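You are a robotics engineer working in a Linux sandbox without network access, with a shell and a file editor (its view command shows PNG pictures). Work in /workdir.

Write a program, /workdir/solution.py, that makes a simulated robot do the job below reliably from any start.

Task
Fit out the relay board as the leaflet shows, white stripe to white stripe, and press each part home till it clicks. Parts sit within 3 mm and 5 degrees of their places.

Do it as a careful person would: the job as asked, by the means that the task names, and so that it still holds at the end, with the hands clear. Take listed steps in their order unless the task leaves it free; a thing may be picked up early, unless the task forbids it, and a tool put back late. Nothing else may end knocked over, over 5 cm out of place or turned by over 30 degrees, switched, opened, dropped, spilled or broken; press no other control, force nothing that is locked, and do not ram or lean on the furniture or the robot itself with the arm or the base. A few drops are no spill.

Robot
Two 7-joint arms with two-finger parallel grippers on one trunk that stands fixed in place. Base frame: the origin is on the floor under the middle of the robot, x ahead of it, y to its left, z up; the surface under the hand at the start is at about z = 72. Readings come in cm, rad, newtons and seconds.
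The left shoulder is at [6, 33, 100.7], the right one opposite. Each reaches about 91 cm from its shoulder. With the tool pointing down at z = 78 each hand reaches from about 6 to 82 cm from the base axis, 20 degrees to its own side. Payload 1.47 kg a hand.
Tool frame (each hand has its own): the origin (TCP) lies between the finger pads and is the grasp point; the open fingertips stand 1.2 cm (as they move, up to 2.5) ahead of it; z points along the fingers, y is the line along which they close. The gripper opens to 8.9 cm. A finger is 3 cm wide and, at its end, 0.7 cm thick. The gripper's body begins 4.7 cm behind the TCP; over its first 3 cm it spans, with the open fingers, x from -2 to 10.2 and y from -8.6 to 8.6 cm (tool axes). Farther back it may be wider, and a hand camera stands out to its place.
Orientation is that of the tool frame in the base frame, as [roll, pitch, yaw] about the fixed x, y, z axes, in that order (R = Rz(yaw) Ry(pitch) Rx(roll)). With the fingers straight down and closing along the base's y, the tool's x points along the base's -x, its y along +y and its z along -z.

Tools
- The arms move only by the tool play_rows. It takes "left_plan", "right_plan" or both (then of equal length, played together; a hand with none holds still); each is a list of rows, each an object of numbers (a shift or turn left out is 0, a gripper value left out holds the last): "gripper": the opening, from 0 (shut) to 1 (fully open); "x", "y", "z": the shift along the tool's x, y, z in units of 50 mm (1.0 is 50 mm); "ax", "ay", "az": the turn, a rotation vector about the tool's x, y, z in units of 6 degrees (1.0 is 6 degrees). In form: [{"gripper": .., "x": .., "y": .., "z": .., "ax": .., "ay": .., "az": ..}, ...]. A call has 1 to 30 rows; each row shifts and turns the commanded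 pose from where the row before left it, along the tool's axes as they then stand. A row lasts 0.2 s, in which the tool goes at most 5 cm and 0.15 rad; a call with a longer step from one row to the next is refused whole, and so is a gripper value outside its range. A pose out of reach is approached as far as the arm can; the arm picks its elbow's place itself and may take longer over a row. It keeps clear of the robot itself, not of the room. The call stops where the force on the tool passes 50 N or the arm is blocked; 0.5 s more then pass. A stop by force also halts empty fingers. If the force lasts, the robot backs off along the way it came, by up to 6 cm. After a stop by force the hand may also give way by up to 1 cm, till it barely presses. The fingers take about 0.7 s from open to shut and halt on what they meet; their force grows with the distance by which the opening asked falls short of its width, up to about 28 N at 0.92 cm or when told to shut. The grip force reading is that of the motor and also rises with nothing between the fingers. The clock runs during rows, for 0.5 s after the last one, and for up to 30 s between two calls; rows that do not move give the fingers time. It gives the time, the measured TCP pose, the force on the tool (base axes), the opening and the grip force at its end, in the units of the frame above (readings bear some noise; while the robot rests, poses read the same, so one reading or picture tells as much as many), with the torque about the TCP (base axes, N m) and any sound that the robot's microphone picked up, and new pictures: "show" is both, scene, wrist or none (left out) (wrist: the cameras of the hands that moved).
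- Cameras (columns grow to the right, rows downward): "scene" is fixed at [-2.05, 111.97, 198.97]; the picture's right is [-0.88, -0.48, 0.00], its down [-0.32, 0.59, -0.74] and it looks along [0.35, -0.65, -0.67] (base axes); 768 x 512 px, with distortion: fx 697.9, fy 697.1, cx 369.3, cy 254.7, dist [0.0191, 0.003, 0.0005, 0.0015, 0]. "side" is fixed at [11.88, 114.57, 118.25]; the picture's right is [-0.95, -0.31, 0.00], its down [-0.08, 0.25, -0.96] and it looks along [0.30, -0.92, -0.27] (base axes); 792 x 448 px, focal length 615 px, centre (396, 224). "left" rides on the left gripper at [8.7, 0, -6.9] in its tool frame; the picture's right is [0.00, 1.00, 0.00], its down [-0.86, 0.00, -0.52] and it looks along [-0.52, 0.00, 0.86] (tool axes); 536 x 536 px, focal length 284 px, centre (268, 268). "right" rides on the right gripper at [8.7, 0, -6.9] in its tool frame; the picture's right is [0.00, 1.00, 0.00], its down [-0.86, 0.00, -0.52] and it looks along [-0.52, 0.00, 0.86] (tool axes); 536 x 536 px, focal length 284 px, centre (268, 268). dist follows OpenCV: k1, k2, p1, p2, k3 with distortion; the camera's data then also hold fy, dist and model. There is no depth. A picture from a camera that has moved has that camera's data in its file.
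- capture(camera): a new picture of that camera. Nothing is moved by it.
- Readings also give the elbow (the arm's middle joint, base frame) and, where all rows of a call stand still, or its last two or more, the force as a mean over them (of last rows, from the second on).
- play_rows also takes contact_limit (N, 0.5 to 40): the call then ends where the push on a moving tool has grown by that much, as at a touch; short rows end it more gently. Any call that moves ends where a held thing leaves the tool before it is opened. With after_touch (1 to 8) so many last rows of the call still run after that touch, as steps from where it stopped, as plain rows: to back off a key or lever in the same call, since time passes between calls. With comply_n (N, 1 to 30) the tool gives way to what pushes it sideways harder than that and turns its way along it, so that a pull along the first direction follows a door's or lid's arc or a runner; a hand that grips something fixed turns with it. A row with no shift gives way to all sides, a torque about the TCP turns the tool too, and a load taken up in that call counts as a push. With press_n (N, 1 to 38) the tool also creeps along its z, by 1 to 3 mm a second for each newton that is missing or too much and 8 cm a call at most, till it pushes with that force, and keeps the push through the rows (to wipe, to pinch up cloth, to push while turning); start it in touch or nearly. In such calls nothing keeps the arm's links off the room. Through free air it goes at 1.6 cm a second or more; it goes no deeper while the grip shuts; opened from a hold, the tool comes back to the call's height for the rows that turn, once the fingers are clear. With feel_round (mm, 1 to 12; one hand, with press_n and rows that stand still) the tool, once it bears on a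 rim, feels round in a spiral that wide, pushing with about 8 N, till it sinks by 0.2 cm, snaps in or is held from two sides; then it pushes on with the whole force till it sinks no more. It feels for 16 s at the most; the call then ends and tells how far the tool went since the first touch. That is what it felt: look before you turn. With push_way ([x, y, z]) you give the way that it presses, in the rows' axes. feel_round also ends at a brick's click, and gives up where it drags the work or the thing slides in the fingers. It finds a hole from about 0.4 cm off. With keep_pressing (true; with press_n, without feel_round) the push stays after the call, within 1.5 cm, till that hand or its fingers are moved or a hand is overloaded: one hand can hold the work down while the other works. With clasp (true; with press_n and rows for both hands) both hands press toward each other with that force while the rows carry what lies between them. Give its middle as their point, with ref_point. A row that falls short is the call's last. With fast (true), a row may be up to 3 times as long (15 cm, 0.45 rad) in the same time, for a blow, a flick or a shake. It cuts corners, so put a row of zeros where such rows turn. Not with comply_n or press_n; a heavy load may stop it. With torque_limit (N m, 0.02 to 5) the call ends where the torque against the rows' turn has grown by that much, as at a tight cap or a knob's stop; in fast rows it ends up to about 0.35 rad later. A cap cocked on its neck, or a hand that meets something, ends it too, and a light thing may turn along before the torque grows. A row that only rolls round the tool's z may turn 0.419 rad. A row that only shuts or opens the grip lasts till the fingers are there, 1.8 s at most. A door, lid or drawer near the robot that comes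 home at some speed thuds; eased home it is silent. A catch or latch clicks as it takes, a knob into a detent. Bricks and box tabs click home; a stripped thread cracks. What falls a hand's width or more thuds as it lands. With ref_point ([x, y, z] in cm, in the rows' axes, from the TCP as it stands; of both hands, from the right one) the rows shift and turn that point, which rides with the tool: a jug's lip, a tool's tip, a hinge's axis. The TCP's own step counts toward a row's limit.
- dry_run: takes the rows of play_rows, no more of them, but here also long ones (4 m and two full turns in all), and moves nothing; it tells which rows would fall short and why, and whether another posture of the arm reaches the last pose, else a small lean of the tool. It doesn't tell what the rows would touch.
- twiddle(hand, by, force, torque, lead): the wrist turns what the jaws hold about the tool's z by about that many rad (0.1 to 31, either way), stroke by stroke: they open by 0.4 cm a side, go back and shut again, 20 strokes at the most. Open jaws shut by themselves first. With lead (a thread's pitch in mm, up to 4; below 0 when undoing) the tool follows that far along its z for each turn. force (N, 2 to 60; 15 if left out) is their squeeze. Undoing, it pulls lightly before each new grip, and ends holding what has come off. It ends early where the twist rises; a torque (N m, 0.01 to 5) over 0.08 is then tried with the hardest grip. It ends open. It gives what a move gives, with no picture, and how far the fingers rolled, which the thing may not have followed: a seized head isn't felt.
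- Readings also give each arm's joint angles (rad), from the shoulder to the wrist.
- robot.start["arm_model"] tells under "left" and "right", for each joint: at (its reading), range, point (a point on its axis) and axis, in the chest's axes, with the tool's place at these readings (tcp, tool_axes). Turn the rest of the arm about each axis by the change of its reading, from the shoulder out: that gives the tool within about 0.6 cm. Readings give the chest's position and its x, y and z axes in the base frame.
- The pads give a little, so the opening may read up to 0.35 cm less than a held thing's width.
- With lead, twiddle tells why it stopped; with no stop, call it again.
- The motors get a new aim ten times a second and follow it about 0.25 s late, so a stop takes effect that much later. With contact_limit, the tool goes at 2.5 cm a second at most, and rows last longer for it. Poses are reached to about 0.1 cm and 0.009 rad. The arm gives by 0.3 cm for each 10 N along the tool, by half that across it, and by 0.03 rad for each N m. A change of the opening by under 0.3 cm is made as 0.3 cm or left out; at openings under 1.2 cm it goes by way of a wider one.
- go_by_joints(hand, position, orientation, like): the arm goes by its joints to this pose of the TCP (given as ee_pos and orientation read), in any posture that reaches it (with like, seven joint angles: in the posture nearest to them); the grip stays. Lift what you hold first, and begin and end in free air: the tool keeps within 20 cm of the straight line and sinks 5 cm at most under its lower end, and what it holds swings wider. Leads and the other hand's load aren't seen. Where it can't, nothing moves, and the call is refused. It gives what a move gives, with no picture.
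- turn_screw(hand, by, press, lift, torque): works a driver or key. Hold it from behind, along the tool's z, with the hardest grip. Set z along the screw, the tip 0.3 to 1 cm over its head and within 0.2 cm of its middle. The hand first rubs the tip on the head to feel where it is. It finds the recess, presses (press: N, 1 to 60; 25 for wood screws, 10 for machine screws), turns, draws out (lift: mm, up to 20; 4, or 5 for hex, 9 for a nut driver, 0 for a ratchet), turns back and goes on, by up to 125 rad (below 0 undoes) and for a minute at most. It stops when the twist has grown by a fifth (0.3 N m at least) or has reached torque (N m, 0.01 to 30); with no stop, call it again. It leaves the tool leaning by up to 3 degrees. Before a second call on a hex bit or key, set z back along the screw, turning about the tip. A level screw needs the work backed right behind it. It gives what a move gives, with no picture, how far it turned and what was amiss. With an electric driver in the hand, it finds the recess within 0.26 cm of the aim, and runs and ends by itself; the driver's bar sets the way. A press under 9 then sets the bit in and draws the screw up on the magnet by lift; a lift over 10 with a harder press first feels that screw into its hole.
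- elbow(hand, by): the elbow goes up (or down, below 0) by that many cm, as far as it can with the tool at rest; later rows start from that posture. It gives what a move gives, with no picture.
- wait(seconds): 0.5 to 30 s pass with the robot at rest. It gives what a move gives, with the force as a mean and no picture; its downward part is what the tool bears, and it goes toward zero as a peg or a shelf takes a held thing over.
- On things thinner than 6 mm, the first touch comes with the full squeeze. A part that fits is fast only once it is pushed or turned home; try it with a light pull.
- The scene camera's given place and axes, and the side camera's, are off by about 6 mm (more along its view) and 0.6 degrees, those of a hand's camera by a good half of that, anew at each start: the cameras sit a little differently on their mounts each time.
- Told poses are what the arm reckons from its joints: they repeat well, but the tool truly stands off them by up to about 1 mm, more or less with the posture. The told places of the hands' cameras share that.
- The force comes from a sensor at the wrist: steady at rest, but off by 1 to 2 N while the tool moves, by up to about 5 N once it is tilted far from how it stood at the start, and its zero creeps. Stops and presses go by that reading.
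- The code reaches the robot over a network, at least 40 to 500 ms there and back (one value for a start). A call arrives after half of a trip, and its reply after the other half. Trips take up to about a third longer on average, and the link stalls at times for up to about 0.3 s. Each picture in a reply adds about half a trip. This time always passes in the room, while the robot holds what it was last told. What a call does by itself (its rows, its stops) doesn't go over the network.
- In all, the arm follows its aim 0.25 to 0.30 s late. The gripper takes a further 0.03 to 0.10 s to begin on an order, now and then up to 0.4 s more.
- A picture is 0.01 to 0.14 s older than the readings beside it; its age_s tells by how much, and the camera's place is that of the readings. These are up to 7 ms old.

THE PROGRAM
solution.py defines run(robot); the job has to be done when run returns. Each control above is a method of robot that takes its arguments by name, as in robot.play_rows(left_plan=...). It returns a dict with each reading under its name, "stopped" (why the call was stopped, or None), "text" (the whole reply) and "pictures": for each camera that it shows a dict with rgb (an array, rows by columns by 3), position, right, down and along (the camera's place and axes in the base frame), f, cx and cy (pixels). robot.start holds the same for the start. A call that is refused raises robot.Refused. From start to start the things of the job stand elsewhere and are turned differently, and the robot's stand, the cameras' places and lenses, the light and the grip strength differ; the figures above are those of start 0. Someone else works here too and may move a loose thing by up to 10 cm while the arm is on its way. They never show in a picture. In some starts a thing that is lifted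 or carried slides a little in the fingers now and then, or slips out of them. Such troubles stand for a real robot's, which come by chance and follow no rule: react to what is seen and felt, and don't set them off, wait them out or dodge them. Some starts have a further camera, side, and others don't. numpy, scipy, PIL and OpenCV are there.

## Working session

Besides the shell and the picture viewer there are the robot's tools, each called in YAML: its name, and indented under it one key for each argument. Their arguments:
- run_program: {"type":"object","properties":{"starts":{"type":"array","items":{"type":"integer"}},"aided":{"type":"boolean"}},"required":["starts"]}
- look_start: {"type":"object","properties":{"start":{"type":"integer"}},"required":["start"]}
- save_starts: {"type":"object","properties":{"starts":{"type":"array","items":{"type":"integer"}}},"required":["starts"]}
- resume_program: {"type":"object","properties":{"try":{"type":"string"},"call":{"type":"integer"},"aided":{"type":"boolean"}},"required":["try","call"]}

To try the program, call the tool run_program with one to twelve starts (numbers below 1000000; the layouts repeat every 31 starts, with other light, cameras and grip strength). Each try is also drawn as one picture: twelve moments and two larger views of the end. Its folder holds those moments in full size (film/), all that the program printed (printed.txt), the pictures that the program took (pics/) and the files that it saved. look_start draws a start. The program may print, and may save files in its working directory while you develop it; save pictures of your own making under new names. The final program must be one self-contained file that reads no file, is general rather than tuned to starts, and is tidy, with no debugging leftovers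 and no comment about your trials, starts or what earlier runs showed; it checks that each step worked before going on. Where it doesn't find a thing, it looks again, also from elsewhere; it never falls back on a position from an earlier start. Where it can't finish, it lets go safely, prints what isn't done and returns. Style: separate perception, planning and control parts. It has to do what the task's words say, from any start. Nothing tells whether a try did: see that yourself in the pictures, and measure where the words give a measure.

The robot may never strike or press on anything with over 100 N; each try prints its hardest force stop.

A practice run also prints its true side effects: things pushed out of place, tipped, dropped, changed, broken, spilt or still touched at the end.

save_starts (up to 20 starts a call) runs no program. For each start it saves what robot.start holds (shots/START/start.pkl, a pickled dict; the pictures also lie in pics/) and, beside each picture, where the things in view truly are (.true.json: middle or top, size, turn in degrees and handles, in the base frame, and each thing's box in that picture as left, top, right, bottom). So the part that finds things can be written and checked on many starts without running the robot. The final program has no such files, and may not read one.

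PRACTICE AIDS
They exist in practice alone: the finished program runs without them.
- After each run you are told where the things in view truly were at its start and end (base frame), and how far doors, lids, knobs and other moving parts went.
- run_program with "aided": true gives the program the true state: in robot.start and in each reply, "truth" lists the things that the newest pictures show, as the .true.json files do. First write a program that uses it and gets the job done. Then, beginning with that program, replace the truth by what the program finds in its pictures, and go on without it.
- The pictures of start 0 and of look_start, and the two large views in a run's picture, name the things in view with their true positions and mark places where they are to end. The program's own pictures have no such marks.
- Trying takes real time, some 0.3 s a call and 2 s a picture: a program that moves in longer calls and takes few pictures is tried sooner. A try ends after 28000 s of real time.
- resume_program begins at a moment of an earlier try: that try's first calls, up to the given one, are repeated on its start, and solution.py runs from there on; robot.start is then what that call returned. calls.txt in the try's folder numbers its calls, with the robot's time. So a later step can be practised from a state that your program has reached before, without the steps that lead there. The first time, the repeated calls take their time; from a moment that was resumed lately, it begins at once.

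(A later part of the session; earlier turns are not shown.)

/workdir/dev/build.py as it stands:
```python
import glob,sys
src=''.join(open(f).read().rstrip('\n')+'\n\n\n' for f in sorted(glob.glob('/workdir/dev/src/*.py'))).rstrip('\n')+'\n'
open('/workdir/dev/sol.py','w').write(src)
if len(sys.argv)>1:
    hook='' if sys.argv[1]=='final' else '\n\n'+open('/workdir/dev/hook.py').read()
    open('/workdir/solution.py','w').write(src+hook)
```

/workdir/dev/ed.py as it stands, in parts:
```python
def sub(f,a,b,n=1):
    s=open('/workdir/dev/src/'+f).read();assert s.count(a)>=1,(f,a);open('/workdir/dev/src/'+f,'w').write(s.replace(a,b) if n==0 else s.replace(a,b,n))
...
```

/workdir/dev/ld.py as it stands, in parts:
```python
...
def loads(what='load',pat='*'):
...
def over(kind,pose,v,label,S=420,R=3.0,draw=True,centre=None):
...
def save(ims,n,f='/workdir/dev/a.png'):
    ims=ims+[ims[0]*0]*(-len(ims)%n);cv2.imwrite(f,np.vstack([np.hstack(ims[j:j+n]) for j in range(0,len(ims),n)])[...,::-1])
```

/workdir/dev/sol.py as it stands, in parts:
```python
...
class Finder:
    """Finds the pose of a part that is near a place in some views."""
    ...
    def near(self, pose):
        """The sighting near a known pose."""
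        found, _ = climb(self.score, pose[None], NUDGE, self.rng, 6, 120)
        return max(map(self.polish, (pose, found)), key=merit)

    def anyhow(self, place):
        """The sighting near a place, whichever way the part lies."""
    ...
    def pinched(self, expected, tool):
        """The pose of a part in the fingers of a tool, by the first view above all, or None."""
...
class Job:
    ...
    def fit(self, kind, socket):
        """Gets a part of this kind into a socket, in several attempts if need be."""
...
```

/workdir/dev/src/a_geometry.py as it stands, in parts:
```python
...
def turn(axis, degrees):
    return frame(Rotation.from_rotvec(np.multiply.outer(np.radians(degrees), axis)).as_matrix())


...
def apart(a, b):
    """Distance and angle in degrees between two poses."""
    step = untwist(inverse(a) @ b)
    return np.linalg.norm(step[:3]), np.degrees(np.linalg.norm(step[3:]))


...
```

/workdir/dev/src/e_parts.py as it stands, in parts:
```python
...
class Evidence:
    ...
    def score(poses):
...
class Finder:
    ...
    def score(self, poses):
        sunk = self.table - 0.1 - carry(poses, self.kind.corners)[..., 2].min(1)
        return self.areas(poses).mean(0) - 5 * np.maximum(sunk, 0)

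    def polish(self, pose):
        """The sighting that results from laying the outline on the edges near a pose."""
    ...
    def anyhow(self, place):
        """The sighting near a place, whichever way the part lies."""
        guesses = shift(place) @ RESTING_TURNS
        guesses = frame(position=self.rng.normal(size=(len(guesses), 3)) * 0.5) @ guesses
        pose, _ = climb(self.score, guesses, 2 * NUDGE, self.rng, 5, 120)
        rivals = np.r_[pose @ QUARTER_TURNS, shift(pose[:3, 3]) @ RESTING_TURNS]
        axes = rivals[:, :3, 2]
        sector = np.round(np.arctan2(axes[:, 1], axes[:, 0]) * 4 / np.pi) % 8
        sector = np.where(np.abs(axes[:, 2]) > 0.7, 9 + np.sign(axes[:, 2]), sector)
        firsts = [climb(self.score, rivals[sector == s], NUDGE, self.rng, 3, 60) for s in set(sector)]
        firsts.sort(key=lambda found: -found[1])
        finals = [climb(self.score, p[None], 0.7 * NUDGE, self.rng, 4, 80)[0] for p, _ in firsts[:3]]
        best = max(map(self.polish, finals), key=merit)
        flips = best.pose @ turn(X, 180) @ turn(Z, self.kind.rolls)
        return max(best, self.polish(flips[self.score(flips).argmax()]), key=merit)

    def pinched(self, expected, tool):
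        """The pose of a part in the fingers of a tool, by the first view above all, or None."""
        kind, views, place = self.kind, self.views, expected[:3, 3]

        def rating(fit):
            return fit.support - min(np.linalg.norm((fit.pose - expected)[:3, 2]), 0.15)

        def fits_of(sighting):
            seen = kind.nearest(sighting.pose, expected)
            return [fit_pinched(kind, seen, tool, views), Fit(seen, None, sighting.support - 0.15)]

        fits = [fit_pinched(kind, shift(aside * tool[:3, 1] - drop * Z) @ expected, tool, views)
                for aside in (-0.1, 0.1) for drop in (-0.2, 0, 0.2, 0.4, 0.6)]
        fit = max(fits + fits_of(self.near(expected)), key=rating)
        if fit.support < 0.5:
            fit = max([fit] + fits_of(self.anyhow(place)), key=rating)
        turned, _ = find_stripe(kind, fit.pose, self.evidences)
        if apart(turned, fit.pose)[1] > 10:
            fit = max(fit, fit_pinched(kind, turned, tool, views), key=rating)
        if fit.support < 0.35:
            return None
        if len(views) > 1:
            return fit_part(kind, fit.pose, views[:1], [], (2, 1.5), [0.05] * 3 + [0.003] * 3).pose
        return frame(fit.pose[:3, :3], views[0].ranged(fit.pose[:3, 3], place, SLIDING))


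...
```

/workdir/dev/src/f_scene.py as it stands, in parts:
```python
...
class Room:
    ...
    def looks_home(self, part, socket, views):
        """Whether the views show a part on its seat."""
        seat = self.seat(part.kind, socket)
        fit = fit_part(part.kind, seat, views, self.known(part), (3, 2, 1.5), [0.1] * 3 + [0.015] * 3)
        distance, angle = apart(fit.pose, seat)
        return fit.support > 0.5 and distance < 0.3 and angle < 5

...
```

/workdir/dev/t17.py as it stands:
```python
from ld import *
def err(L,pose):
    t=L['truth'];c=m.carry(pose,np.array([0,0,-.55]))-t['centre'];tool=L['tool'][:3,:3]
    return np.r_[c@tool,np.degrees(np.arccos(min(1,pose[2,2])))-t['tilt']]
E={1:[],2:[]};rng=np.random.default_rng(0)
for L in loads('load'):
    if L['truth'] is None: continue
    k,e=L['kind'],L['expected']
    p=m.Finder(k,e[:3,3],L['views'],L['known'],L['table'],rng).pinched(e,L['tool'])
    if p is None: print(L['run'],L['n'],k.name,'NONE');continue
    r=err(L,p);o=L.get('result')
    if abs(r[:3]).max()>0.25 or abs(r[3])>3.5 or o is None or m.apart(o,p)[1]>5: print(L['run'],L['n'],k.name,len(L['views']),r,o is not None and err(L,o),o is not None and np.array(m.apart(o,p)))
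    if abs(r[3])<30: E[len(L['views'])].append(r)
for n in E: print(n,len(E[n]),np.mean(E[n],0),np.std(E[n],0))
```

```bash
cd /workdir/dev; cat src/j_job.py
```

```text
# ======================================================================================
# Control: the job
# ======================================================================================

ATTEMPTS = 12
HOVER = BLADE_LENGTH + 0.7
# Looks of the left hand, mirrored for the right: the place from the board's middle, the camera's
# side and its distance.
BOARD_LOOKS = [((0, 3, 0), 180, 26), ((0, 3, 0), 90, 22), ((-3, 4, 0), 15, 21), ((-2, 4, 0), -90, 24)]
TABLE_LOOKS = [((-22, 22, -2), -150, 36), ((0, 30, -2), -140, 36), ((2, 22, -2), 140, 34),
               ((-20, 3, -2), 90, 30)]
CLOSE_LOOKS = [((x, y, -2), yaw, 24) for x, y in ((-24, 8), (-20, 30), (0, 34), (12, 20), (-2, 18), (4, 5))
               for yaw in (140, -140)]


class Job:
    """The steps of the job; each checks its result and raises Setback if that is amiss."""

    def __init__(self, robot):
        self.rig = Rig(robot)
        self.hands = list(self.rig.hands.values())
        self.room = Room(np.random.default_rng(0))
        self.planner = Planner(self.room, self.rig.hands)
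        right = self.rig.hands["right"]
        self.room.wall = (right.arm.balls(right.joints)[:, 1] - BALLS[:, 4]).min() - 0.3
        self.other, self.last_seen, self.searches = self.planner.other, None, 0
        self.start_views = [self.rig.picture(hand, robot.start) for hand in self.hands]

    # ---------------------------------------------------------------- getting about

    def go(self, hand, goal):
        """Takes a hand to a goal through free air; False if there is no way."""
        for _ in range(6):
            postures = goal and self.planner.route(hand, goal)
            if not postures:
                return False
            tools = [hand.arm.tool(posture) for posture in postures[:-1]] + [goal.tool]
            if all(self.rig.swing(hand, tool, posture) for tool, posture in zip(tools, postures)):
                return True
        return False

    def park(self, hand):
        """Takes a hand out of the way, if there is room for that."""
        rest = self.planner.rests[hand]
        if apart(hand.tool, rest.tool)[0] > 1 and not self.go(hand, rest):
            if hand.tool[2, 3] < rest.tool[2, 3]:
                self.rig.slide(hand, raised(hand.aim, 6), contact_limit=10)
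            self.go(hand, self.planner.reach(hand, rest.tool[None]))

    def leave(self, hand):
        """Draws a hand straight back from the work."""
        way_out, hand.way_out = hand.way_out, None
        if way_out is not None:
            self.rig.slide(hand, way_out)

    def check_load(self, hand):
        if hand.empty:
            raise Setback(f"the {hand.load.part.kind.name} slipped out of the {hand.name} hand")

    # ---------------------------------------------------------------- looking

    def look(self, hand, target, distance, yaw, earlier=()):
        """A list with a view of a place, or an empty one if the hand can't get one."""
        self.park(self.other(hand))
        self.rig.open(hand, FULL_OPEN)
        for goal in itertools.islice(self.planner.looks(hand, target, distance, yaw, earlier), 4):
            if self.go(hand, goal):
                return [self.rig.picture(hand)]
        return []

    def look_round(self, hand, looks, turned=0):
        side, views = hand.arm.side, []
        for place, yaw, distance in looks:
            target = self.room.board[:3, 3] + np.multiply(place, [1, side, 1])
            views += self.look(hand, target, distance, side * yaw + turned)
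        return views

    def seek_board(self):
        left, right = self.hands
        for hand, x, y, yaw in ((left, 60, -3, 170), (left, 56, 12, -150), (right, 58, -18, 160),
                                (right, 55, 0, -150), (left, 50, 25, 150)):
            for view in self.look(hand, np.array([x, y, self.room.table]), 38, yaw):
                board = find_board(view, self.room.rng)
                if board is not None:
                    return shift(board[:3, 3]) @ turn(Z, np.degrees(untwist(board)[5])), view
        raise Setback("the board is nowhere to be seen")

    def survey(self):
        """Finds the board, sets the cameras right by it and maps the table."""
        room = self.room
        board, first = self.seek_board()
        room.set_board(board)
        room.map_table(self.start_views + [first])
        near, far = [first], []
        for hand in self.hands:
            near += self.look_round(hand, BOARD_LOOKS)
            room.set_board(calibrate(near + far, room.board, room.rng))
            room.map_table([view for view in near if view.hand == hand.name])
            for look in TABLE_LOOKS:
                views = self.look_round(hand, [look])
                room.map_table(views)
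                far += views
        room.set_board(calibrate(near + far, room.board, room.rng))
        room.find_fixtures(far + [first])
        room.map_table([])
        room.find_parts(near + far)

    def search(self, kind, near):
        """Looks for a missing part, first round the place where it last was."""
        room, views = self.room, []
        if near is not None:
            place = np.array([*near[:2], room.table + 1])
            hand = self.nearer(place)
            for yaw in (180, 90 * hand.arm.side, 0):
                views += self.look(hand, place, 30, yaw, views)
                if len(views) > 1 and self.review(kind, views):
                    return
        for looks in (TABLE_LOOKS + BOARD_LOOKS[:2], CLOSE_LOOKS):
            self.searches += 1
            for hand in self.hands:
                views += self.look_round(hand, looks, 50 * (self.searches % 3 - 1))
                if self.review(kind, views):
                    return
        raise Lost(f"the {kind.name} is nowhere to be seen")

    def review(self, kind, views):
        self.room.check_parts(views, self.room.parts)
        self.room.find_parts(views)
        return self.room.loose(kind)

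    def nearer(self, place):
        return min(self.hands, key=lambda hand: np.linalg.norm(place - hand.arm.shoulder))

    def inspect(self, part, hand):
        """Two close views of a part, by which it and its neighbours are refitted."""
        room, views = self.room, []
        heading = np.degrees(np.arctan2(part.pose[1, 2], part.pose[0, 2]))
        heading += (0, 35, -35)[(room.strikes(part.pose) + part.failures // 2) % 3]
        for turned in (50, -50):
            views += self.look(hand, part.place, 18, heading + turned, views)
        if len(views) < 2:
            hand = self.other(hand)
            for turned in (50, -50):
                views += self.look(hand, part.place, 20, heading + turned, views)
        room.check_parts(views, [part], afresh=part)
        room.check_parts(views, [other for other in room.parts
                                 if other is not part and np.linalg.norm(other.place - part.place) < 9])
        if part not in room.parts:
            room.find_parts(views)
            raise Setback(f"the {part.kind.name} isn't where it was")
        return views

    def sight_load(self, hand, views):
        """Measures anew how a part sits in a hand."""
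        self.check_load(hand)
        (part, grasp), expected = hand.load, hand.load_pose
        pose = self.room.finder(part.kind, expected[:3, 3], views, part).pinched(expected, hand.tool)
        if pose is None:
            raise Setback(f"the {part.kind.name} can't be made out in the hand")
        hand.take(part, grasp, pose)

    # ---------------------------------------------------------------- handling

    def pick(self, part, insertions):
        """Picks a part up; returns the plan by which it did."""
        guess = next(self.planner.picks(part, insertions), None)
        views = self.inspect(part, guess.hand if guess else self.nearer(part.place))
        for plan in itertools.islice(self.planner.picks(part, insertions), 6):
            self.park(self.other(plan.hand))
            self.rig.open(plan.hand, plan.grasp.opening)
            if self.go(plan.hand, plan.goal):
                break
        else:
            raise Blocked(f"there is no way to take the {part.kind.name}", part, part.place)
        hand, grasp, known = plan.hand, plan.grasp, self.room.known(part)
        view = self.rig.picture(hand)
        fit = fit_part(part.kind, part.pose, [view], known, (4, 2.5, 1.5), [0.1] * 3 + [0.02] * 3)
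        if fit.support < 0.35 or apart(fit.pose, part.pose)[0] > 0.4:
            self.room.parts.remove(part)
            raise Setback(f"the {part.kind.name} has moved")
        part.pose = fit_part(part.kind, fit.pose, [view] + views, known, (2, 1.5)).pose
        tool = part.pose @ grasp.pose
        tool = raised(tool, max(0, 0.13 - clearance(tool[None], hand_boxes(grasp.width),
                                                    [self.room.slab(0)])[0]))
        hand.way_out = back_off(tool, APPROACH)
        if self.rig.slide(hand, back_off(tool, APPROACH - 1.5), tool, step=1.0, contact_limit=6):
            if apart(hand.tool, tool)[0] > 0.3:
                raise Setback(f"the fingers met something on their way to the {part.kind.name}")
            self.rig.slide(hand, back_off(hand.tool, 0.15))
        self.rig.grip(hand, 0)
        squarely = plan.purpose != "shift"
        if hand.empty or squarely and not hand.grips(grasp):
            self.rig.grip(hand, max(grasp.opening, hand.width + 0.6))
            raise Setback(f"the fingers missed the {part.kind.name}")
        hand.take(part, grasp, settled(part.kind, part.pose, hand.tool) if squarely else part.pose)
        if self.rig.slide(hand, raised(tool, 1.5), step=0.5, contact_limit=12) and not hand.empty:
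            self.release(hand, "loose")
            raise Setback(f"the {part.kind.name} is caught on something")
        hand.way_out = raised(tool, LIFT)
        self.leave(hand)
        self.check_load(hand)
        return plan

    def set_down(self, hand):
        """Lays the held part on a free spot of the table, or else on what is right below."""
        self.park(self.other(hand))
        part = hand.load.part
        for goal in itertools.islice(self.planner.set_downs(hand, part, hand.load.grasp), 6):
            if self.go(hand, goal):
                break
        self.check_load(hand)
        hand.way_out = hand.aim
        height = carry(hand.load_pose, part.kind.corners)[:, 2].min() - self.room.table
        self.rig.slide(hand, raised(hand.aim, -height - 0.2), step=0.6, contact_limit=4)
        self.release(hand, "loose")
        self.leave(hand)

    def release(self, hand, state):
        part = hand.load.part
        part.pose, part.state, hand.load = hand.load_pose, state, None
        self.rig.grip(hand, hand.width + 2 * RELEASE)

    def present(self, giver, insertions):
        """Brings both hands to a hand-over; returns its plan."""
        taker, (part, grasp) = self.other(giver), giver.load
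        for plan in itertools.islice(self.planner.passes(giver, part.kind, grasp, insertions), 8):
            if apart(giver.tool, plan.giving.tool)[0] > 0.2:
                self.park(taker)
                if not self.go(giver, plan.giving):
                    continue
            self.check_load(giver)
            self.rig.open(taker, FULL_OPEN)
            if self.go(taker, plan.taking):
                return plan
        raise Setback(f"there is no way to pass the {part.kind.name} on")

    def pass_on(self, giver, insertions):
        """Passes the held part to the other hand, which takes it by its top."""
        taker, part = self.other(giver), giver.load.part
        for _ in range(3):
            plan = self.present(giver, insertions)
            self.sight_load(giver, [self.rig.picture(taker), self.rig.picture(giver)])
            grasp, _ = taking_grasp(part.kind, giver.load.grasp, plan.insertion)
            if grasp and apart(back_off(giver.load_pose @ grasp.pose, APPROACH), taker.tool)[1] < 22:
                break
        else:
            raise Setback(f"the {part.kind.name} sits badly for passing on")
        pose = giver.load_pose
        tool = pose @ grasp.pose
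        taker.way_out = back_off(tool, APPROACH)
        self.rig.grip(taker, grasp.opening)
        if self.rig.slide(taker, back_off(tool, APPROACH - 1.5), tool, step=1.0, contact_limit=6):
            raise Setback(f"the fingers met something on their way to the {part.kind.name}")
        self.rig.grip(taker, 0)
        if not taker.grips(grasp):
            self.rig.grip(taker, max(grasp.opening, taker.width + 0.6))
            raise Setback(f"the fingers missed the {part.kind.name}")
        taker.take(part, grasp, settled(part.kind, pose, taker.tool))
        taker.way_out, giver.way_out = None, back_off(giver.aim, APPROACH)
        self.release(giver, "held")
        self.leave(giver)
        self.check_load(taker)
        return taker

    def line_up(self, hand, socket):
        """Hovers over the socket and returns the part's seat as this hand's camera sees it."""
        kind = hand.load.part.kind
        seat = self.room.seat(kind, socket)
        if self.rig.slide(hand, raised(seat @ hand.load.grasp.pose, HOVER), step=1.5, contact_limit=6):
            raise Setback(f"something is in the way above {socket}")
        view = self.rig.picture(hand)
        self.sight_load(hand, [view])
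        cover = self.room.known()[len(BOARD):] + placed(hand.load_pose, kind.boxes)
        fit = fit_board(view, self.room.board, (5, 3, 2, 1.5), cover)
        if fit.support < 0.4:
            return seat
        mouth, seen = (carry(board, np.r_[SOCKETS[socket], 0]) for board in (self.room.board, fit.pose))
        return shift(view.at_depth(seen, mouth) - mouth) @ seat

    def insert(self, hand, socket):
        """Sets the held part's blades into the socket and presses it home."""
        part, grasp = hand.load
        self.park(self.other(hand))
        tools = raised(self.room.seat(part.kind, socket) @ grasp.pose, np.array([APPROACH, 2, -0.3]))
        if not self.go(hand, self.planner.reach(hand, tools)):
            raise Setback(f"there is no way to {socket}")
        self.check_load(hand)
        hand.way_out, self.rig.clicked = tools[0], False
        for _ in range(4):
            seat = self.line_up(hand, socket)
            tool = seat @ hand.load.grasp.pose
            gap = clearance(tool[None], hand_boxes(hand.width + 2 * RELEASE), self.room.obstacles())
            if apart(tool, tools[2])[1] > 20 or gap < 0.1:
                raise Setback(f"the {part.kind.name} sits badly in the hand")
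            self.rig.slide(hand, raised(tool, HOVER - 0.2))
            self.rig.slide(hand, raised(tool, -0.3), step=0.2, contact_limit=3.5)
            self.check_load(hand)
            if not self.rig.clicked:
                self.rig.press(hand, 24, feel_round=3.5)
            entered = hand.tool[2, 3] - tool[2, 3] < 0.65 * BLADE_LENGTH
            if entered and not self.rig.clicked:
                self.rig.press(hand, 32, comply_n=2)
            if entered or self.rig.clicked:
                break
            self.rig.slide(hand, raised(hand.tool, 0.8))
        else:
            raise Setback(f"the {part.kind.name} doesn't go into {socket}")
        hand.way_out = raised(hand.tool, APPROACH)
        self.release(hand, "loose")
        self.leave(hand)
        if not self.rig.clicked:
            raise Setback(f"the {part.kind.name} didn't click into {socket}")
        if not self.room.looks_home(part, socket, [self.rig.picture(hand)]):
            raise Setback(f"the {part.kind.name} doesn't look home in {socket}")
        self.room.note_seated(part, socket)

    def press_top(self, part, socket, insertion):
        """Presses a part that stands in its socket home with the shut fingertips."""
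        hand, kind, part.pressed = insertion.hand, part.kind, True
        tool = self.room.seat(kind, socket) @ shift(0, 0, kind.top) @ turn(Z, insertion.roll) @ DOWN
        tools = raised(tool, fingertip(0) + np.array([APPROACH, 2, 0]))
        self.park(self.other(hand))
        self.rig.open(hand, 0)
        if not self.go(hand, self.planner.reach(hand, tools)):
            raise Setback(f"there is no way to {socket}")
        hand.way_out, self.rig.clicked = tools[0], False
        self.rig.slide(hand, tools[1], raised(tools[2], -0.4), step=0.3, contact_limit=4)
        for force in (22, 32):
            if not self.rig.clicked:
                self.rig.press(hand, force, comply_n=2)
        proud = hand.tool[2, 3] - tools[2, 2, 3]
        self.leave(hand)
        if not self.rig.clicked and abs(proud) > 0.2:
            raise Setback(f"the {kind.name} doesn't go home in {socket}")
        self.room.note_seated(part, socket)

    # ---------------------------------------------------------------- the whole

    def recover(self):
        """Gets both hands clear and empty."""
        for hand in self.hands:
            hand.refusals.clear()
            self.last_seen = hand.tool[:3, 3] if hand.load else self.last_seen
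            self.leave(hand)
        for hand in self.hands:
            if hand.load and hand.empty:
                self.room.parts.remove(hand.load.part)
                hand.load = None
            if hand.load:
                self.set_down(hand)

    def make_room(self, part, place):
        """Shifts the loose part that lies nearest to a place, other than the given one."""
        others = [other for other in self.room.parts if other.state == "loose"
                  and other is not part and np.linalg.norm(other.place - place) < 8]
        if others:
            other = min(others, key=lambda other: np.linalg.norm(other.place - place) + other.failures)
            other.failures += 1
            self.set_down(self.pick(other, []).hand)

    def attempt(self, kind, socket):
        """One go at getting a part into a socket; False if it has only been laid elsewhere."""
        room = self.room
        if not room.loose(kind):
            self.search(kind, self.last_seen)
        part = min(room.loose(kind), key=lambda part: (not room.stands_in(part, socket), part.failures))
        self.last_seen, part.failures = part.place, part.failures + 1
        insertions, seat = self.planner.insertions(part, socket), room.seat(kind, socket)
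        above = raised(seat, np.array([1.2, 3]))
        if not insertions or clearance(above, kind.hull, room.obstacles(part)).min() < 0.3:
            raise Blocked(f"something lies in the way at {socket}", part, seat[:3, 3])
        if room.stands_in(part, socket) and not part.pressed:
            self.inspect(part, insertions[0].hand)
            if room.stands_in(part, socket):
                self.press_top(part, socket, insertions[0])
                return True
        plan = self.pick(part, insertions)
        if plan.purpose == "shift":
            part.failures -= 1
            self.set_down(plan.hand)
            return False
        hand = plan.hand if plan.purpose == "insert" else self.pass_on(plan.hand, insertions)
        self.insert(hand, socket)
        return True

    def fit(self, kind, socket):
        """Gets a part of this kind into a socket, in several attempts if need be."""
        self.last_seen, blocked = None, None
        for _ in range(ATTEMPTS):
            try:
                self.recover()
                if blocked:
                    self.make_room(*blocked)
                blocked = None
                if self.attempt(kind, socket):
                    return
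            except Setback as setback:
                print(f"{socket}: {setback.args[0]}")
                blocked = setback.args[1:] if isinstance(setback, Blocked) else None
                if isinstance(setback, Lost):
                    return

    def check_board(self):
        """Looks the board over; a part that doesn't look home counts as loose again."""
        room = self.room
        self.recover()
        views = [view for hand in self.hands for view in self.look_round(hand, BOARD_LOOKS[::2])]
        for socket, part in list(room.seated.items()):
            chosen = best_views(views, part.place, room.known(part), 3)
            if chosen and not room.looks_home(part, socket, chosen):
                print(f"{socket}: the {part.kind.name} doesn't look home")
                room.seated.pop(socket).state = "loose"

    def fit_rest(self):
        for name, socket in LEAFLET_ORDER:
            if socket not in self.room.seated:
                self.fit(KINDS[name], socket)

    def finish(self):
        for step in (self.recover, *(functools.partial(self.park, hand) for hand in self.hands)):
            try:
                step()
            except Setback as setback:
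                print(setback)


def run(robot):
    job = Job(robot)
    try:
        job.survey()
        job.fit_rest()
        job.check_board()
        job.fit_rest()
    except Setback as setback:
        print(setback)
    job.finish()
    for name, socket in LEAFLET_ORDER:
        if socket not in job.room.seated:
            print(f"Not done: {name} into {socket}")
    if len(job.room.seated) == len(LEAFLET_ORDER):
        print("All parts are pressed home.")
```

```bash
cd /workdir/dev; cat > e5.py <<'EOF'
from ed import *
f='src/e_parts.py'
sub(f,'''        kind, views, place = self.kind, self.views, expected[:3, 3]

        def rating(fit):
            return fit.support - min(np.linalg.norm((fit.pose - expected)[:3, 2]), 0.15)
''','''        kind, views, place = self.kind, self.views, expected[:3, 3]
        handicap = 0.15 if len(views) == 1 else 0.04

        def rating(fit):
            return fit.support - min(np.linalg.norm((fit.pose - expected)[:3, 2]), handicap)
''')
sub(f,'sighting.support - 0.15)]','sighting.support - handicap)]')
sub('src/f_scene.py','distance < 0.3 and angle < 5','distance < 0.38 and angle < 5')
EOF
cat ed.py; python e5.py; python build.py; sed -i 's/if abs(r\[:3\]).max()>0.25/if abs(r[:3]).max()>0.25/' t17.py; time python t17.py
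```

```text
def sub(f,a,b,n=1):
    s=open('/workdir/dev/src/'+f).read();assert s.count(a)>=1,(f,a);open('/workdir/dev/src/'+f,'w').write(s.replace(a,b) if n==0 else s.replace(a,b,n))
def block(f,a,b,new):
    s=open('/workdir/dev/src/'+f).read();i=s.index(a);j=s.index(b,i+1) if b else len(s);open('/workdir/dev/src/'+f,'w').write(s[:i]+new+s[j:])
016_start2 229 fuse 2 [ 0.01 -0.    0.04 -4.34] [-0.07 -0.04 -0.09  1.65] [0.12 5.99]
016_start2 238 fuse 1 [ 0.14  0.16  0.   -0.57] [ 0.14  0.07 -0.05  3.52] [0.1  6.48]
017_start1 67 red relay 2 [-0.05 -0.09  0.13 -3.94] [-0.06 -0.09  0.03 -0.01] [0.06 3.93]
017_start3 52 red relay 2 [-0.03  0.03  0.08 -4.32] [ 0.01  0.07 -0.04  0.63] [0.09 4.95]
019_start11 51 red relay 2 [-0.31 -0.07  0.15 -0.53] [-0.31 -0.07  0.15 -0.52] [0.01 0.  ]
019_start13 162 blue relay 1 [ 0.16 -0.09 -0.03 -1.  ] [ 0.25 -0.09 -0.12  8.01] [0.08 9.02]
019_start9 239 fuse 1 [-0.18 -0.19  0.33 -0.06] [-0.04 -0.05  0.09  0.43] [0.3  2.11]
020_start14 132 blue relay NONE
020_start14 137 blue relay 2 [ 0.3   0.1  -0.17  6.2 ] [0.28 0.03 0.06 1.34] [0.21 4.86]
020_start16 268 capacitor 2 [   1.05   -0.06    0.07 -100.29] False False
020_start18 91 blue relay 2 [-0.32  0.04  0.16 -1.16] [-0.32  0.04  0.16 -1.16] [0. 0.]
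020_start18 250 fuse 1 [-0.14  0.06  0.3   0.47] [-0.14  0.06  0.3   0.47] [0. 0.]
020_start18 273 capacitor 2 [-0.02  0.03  0.    0.06] False False
1 112 [0.02 0.01 0.02 0.46] [0.07 0.09 0.08 0.87]
2 119 [-0.04 -0.01  0.03  0.02] [0.09 0.06 0.07 1.12]Traceback (most recent call last):
  File "/workdir/dev/e5.py", line 3, in <module>
    sub(f,'''        kind, views, place = self.kind, self.views, expected[:3, 3]
    ~~~^^^^^^^^^^^^^^^^^^^^^^^^^^^^^^^^^^^^^^^^^^^^^^^^^^^^^^^^^^^^^^^^^^^^^^^^^
    
    
    ...<6 lines>...
                return fit.support - min(np.linalg.norm((fit.pose - expected)[:3, 2]), handicap)
                ^^^^^^^^^^^^^^^^^^^^^^^^^^^^^^^^^^^^^^^^^^^^^^^^^^^^^^^^^^^^^^^^^^^^^^^^^^^^^^^^
    ''')
    ^^^^
  File "/workdir/dev/ed.py", line 2, in sub
    s=open('/workdir/dev/src/'+f).read();assert s.count(a)>=1,(f,a);open('/workdir/dev/src/'+f,'w').write(s.replace(a,b) if n==0 else s.replace(a,b,n))
      ~~~~^^^^^^^^^^^^^^^^^^^^^^^
FileNotFoundError: [Errno 2] No such file or directory: '/workdir/dev/src/src/e_parts.py'

real	1m29.714s
user	1m28.041s
sys	0m1.437s
```

```bash
cd /workdir/dev; sed -i "s#'src/#'#g" e5.py; python e5.py; python build.py; time python t17.py
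```

```text
016_start2 229 fuse 2 [ 0.01 -0.    0.04 -4.34] [-0.07 -0.04 -0.09  1.65] [0.12 5.99]
016_start2 238 fuse 1 [ 0.14  0.16  0.   -0.57] [ 0.14  0.07 -0.05  3.52] [0.1  6.48]
017_start3 52 red relay 2 [-0.03  0.03  0.08 -4.32] [ 0.01  0.07 -0.04  0.63] [0.09 4.95]
019_start11 51 red relay 2 [-0.31 -0.07  0.15 -0.53] [-0.31 -0.07  0.15 -0.52] [0.01 0.  ]
019_start13 162 blue relay 1 [ 0.16 -0.09 -0.03 -1.  ] [ 0.25 -0.09 -0.12  8.01] [0.08 9.02]
019_start9 239 fuse 1 [-0.18 -0.19  0.33 -0.06] [-0.04 -0.05  0.09  0.43] [0.3  2.11]
020_start14 132 blue relay NONE
020_start14 137 blue relay 2 [ 0.3   0.1  -0.17  6.2 ] [0.28 0.03 0.06 1.34] [0.21 4.86]
020_start16 268 capacitor 2 [   1.05   -0.06    0.07 -100.29] False False
020_start18 91 blue relay 2 [-0.32  0.04  0.16 -1.16] [-0.32  0.04  0.16 -1.16] [0. 0.]
020_start18 250 fuse 1 [-0.14  0.06  0.3   0.47] [-0.14  0.06  0.3   0.47] [0. 0.]
020_start18 273 capacitor 2 [-0.02  0.03  0.    0.06] False False
1 112 [0.02 0.01 0.02 0.46] [0.07 0.09 0.08 0.87]
2 119 [-0.04 -0.    0.03  0.07] [0.09 0.06 0.07 1.07]
real	1m37.983s
user	1m35.650s
sys	0m1.429s
```

```bash
cd /workdir/dev; cat > t18.py <<'EOF'
from ld import *
import sys
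want=[('020_start14',132),('020_start14',137),('020_start16',268),('017_start3',52)]
rng=np.random.default_rng(0);ims=[]
for L in loads('load'):
    if (L['run'],L['n']) not in want: continue
    k,e=L['kind'],L['expected']
    F=m.Finder(k,e[:3,3],L['views'],L['known'],L['table'],rng)
    n=F.near(e);a=F.anyhow(e[:3,3]);p=F.pinched(e,L['tool']);o=L.get('result')
    print(L['run'],L['n'],'near %.2f any %.2f'%(n.support,a.support),m.apart(n.pose,e),m.apart(a.pose,e),'old',o is not None and m.apart(o,e),'new',p is not None and m.apart(p,e),L['truth'])
    for v in L['views']:
        ims.append(over(k,e,v,'exp',S=300))
        ims.append(over(k,p if p is not None else a.pose,v,'new',S=300))
save(ims,4)
EOF
python t18.py
```

```text
017_start3 52 near 0.41 any 0.51 (np.float64(0.5841112666090749), np.float64(11.62503360930094)) (np.float64(0.5144504281726634), np.float64(8.458365994223277)) old (np.float64(0.4148132251199206), np.float64(7.627878790668917)) new (np.float64(0.4144541769329586), np.float64(7.582295332882107)) {'name': 'red relay', 'centre': [45.0, -0.3, 81.2], 'size': [2.8, 2.8, 3.8], 'yaw': -90.0, 'tilt': 52, 'foot_top_z': [78.9, 83.5]}
020_start14 132 near 0.32 any 0.39 (np.float64(0.915325767836248), np.float64(23.773795473650477)) (np.float64(1.562053643763846), np.float64(42.62288298133756)) old (np.float64(1.3111798897498899), np.float64(37.94605054846364)) new (np.float64(1.4049247464847967), np.float64(29.64137493733612)) {'name': 'blue relay', 'centre': [45.0, -0.5, 81.2], 'size': [2.8, 2.8, 3.8], 'yaw': 86.0, 'tilt': 77, 'foot_top_z': [79.3, 83.0]}
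020_start14 137 near 0.44 any 0.30 (np.float64(0.5863051008888391), np.float64(2.621387285924937)) (np.float64(1.0920002547488812), np.float64(92.46581554135281)) old (np.float64(0.9706710875123067), np.float64(4.797461921982978)) new (np.float64(0.5510201983434587), np.float64(9.322180587118126)) {'name': 'blue relay', 'centre': [44.4, -0.3, 82.4], 'size': [2.8, 2.8, 3.8], 'yaw': 88.0, 'tilt': 67, 'foot_top_z': [80.3, 84.4]}
020_start16 268 near 0.45 any 0.33 (np.float64(0.09679199295293814), np.float64(5.183653849126797)) (np.float64(0.8329788629555719), np.float64(83.89772811154678)) old False new (np.float64(0.09023861076374218), np.float64(2.6754753075431794)) {'name': 'large capacitor', 'centre': [45.0, 0.3, 82.3], 'size': [3.0, 3.0, 5.1], 'yaw': -92.0, 'tilt': 140, 'foot_top_z': [79.4, 85.3]}
```

View /workdir/dev/a.png

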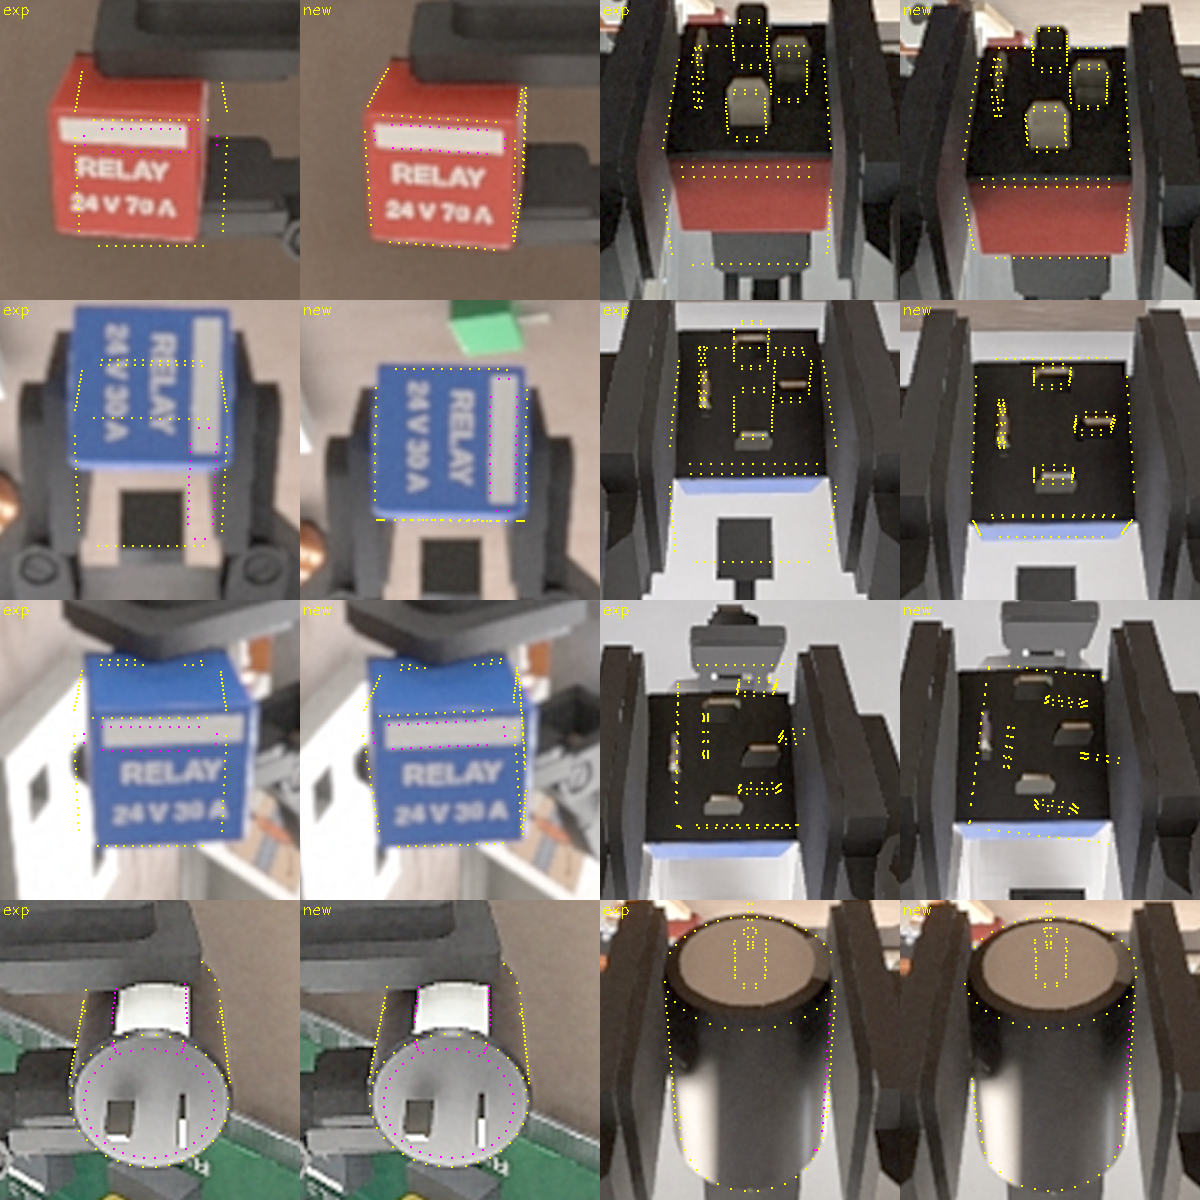

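```bash
cd /workdir/dev; cat > e6.py <<'EOF'
from ed import *
f='e_parts.py'
sub(f,'''        best = max(map(self.polish, finals), key=merit)
        flips = best.pose @ turn(X, 180) @ turn(Z, self.kind.rolls)
        return max(best, self.polish(flips[self.score(flips).argmax()]), key=merit)
''','''        best = max(map(self.polish, finals), key=merit)
        return max(best, self.reversed(best.pose), key=merit)

    def reversed(self, pose):
        """The sighting with the top where a pose has the pins."""
        flips = pose @ turn(X, 180) @ turn(Z, self.kind.rolls)
        return self.polish(flips[self.score(flips).argmax()])
''')
sub(f,'''            fit = max([fit] + fits_of(self.anyhow(place)), key=rating)
''','''            rivals = fits_of(self.anyhow(place)) + fits_of(self.reversed(fit.pose))
            fit = max([fit] + rivals, key=rating)
''')
EOF
python e6.py; python build.py; python t18.py; python build.py dev
```

```text
017_start3 52 near 0.41 any 0.51 (np.float64(0.5841112666090749), np.float64(11.62503360930094)) (np.float64(0.5144504281726634), np.float64(8.458365994223277)) old (np.float64(0.4148132251199206), np.float64(7.627878790668917)) new (np.float64(0.4144541769329586), np.float64(7.582295332882107)) {'name': 'red relay', 'centre': [45.0, -0.3, 81.2], 'size': [2.8, 2.8, 3.8], 'yaw': -90.0, 'tilt': 52, 'foot_top_z': [78.9, 83.5]}
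020_start14 132 near 0.32 any 0.39 (np.float64(0.915325767836248), np.float64(23.773795473650477)) (np.float64(1.562053643763846), np.float64(42.62288298133756)) old (np.float64(1.3111798897498899), np.float64(37.94605054846364)) new (np.float64(1.4049247464847967), np.float64(29.64137493733612)) {'name': 'blue relay', 'centre': [45.0, -0.5, 81.2], 'size': [2.8, 2.8, 3.8], 'yaw': 86.0, 'tilt': 77, 'foot_top_z': [79.3, 83.0]}
020_start14 137 near 0.44 any 0.30 (np.float64(0.5863051008888391), np.float64(2.621387285924937)) (np.float64(1.0920002547488812), np.float64(92.46581554135281)) old (np.float64(0.9706710875123067), np.float64(4.797461921982978)) new (np.float64(0.5510201983434587), np.float64(9.322180587118126)) {'name': 'blue relay', 'centre': [44.4, -0.3, 82.4], 'size': [2.8, 2.8, 3.8], 'yaw': 88.0, 'tilt': 67, 'foot_top_z': [80.3, 84.4]}
020_start16 268 near 0.45 any 0.33 (np.float64(0.09679199295293814), np.float64(5.183653849126797)) (np.float64(0.8329788629555719), np.float64(83.89772811154678)) old False new (np.float64(0.17545367791383074), np.float64(179.41130623941504)) {'name': 'large capacitor', 'centre': [45.0, 0.3, 82.3], 'size': [3.0, 3.0, 5.1], 'yaw': -92.0, 'tilt': 140, 'foot_top_z': [79.4, 85.3]}
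```

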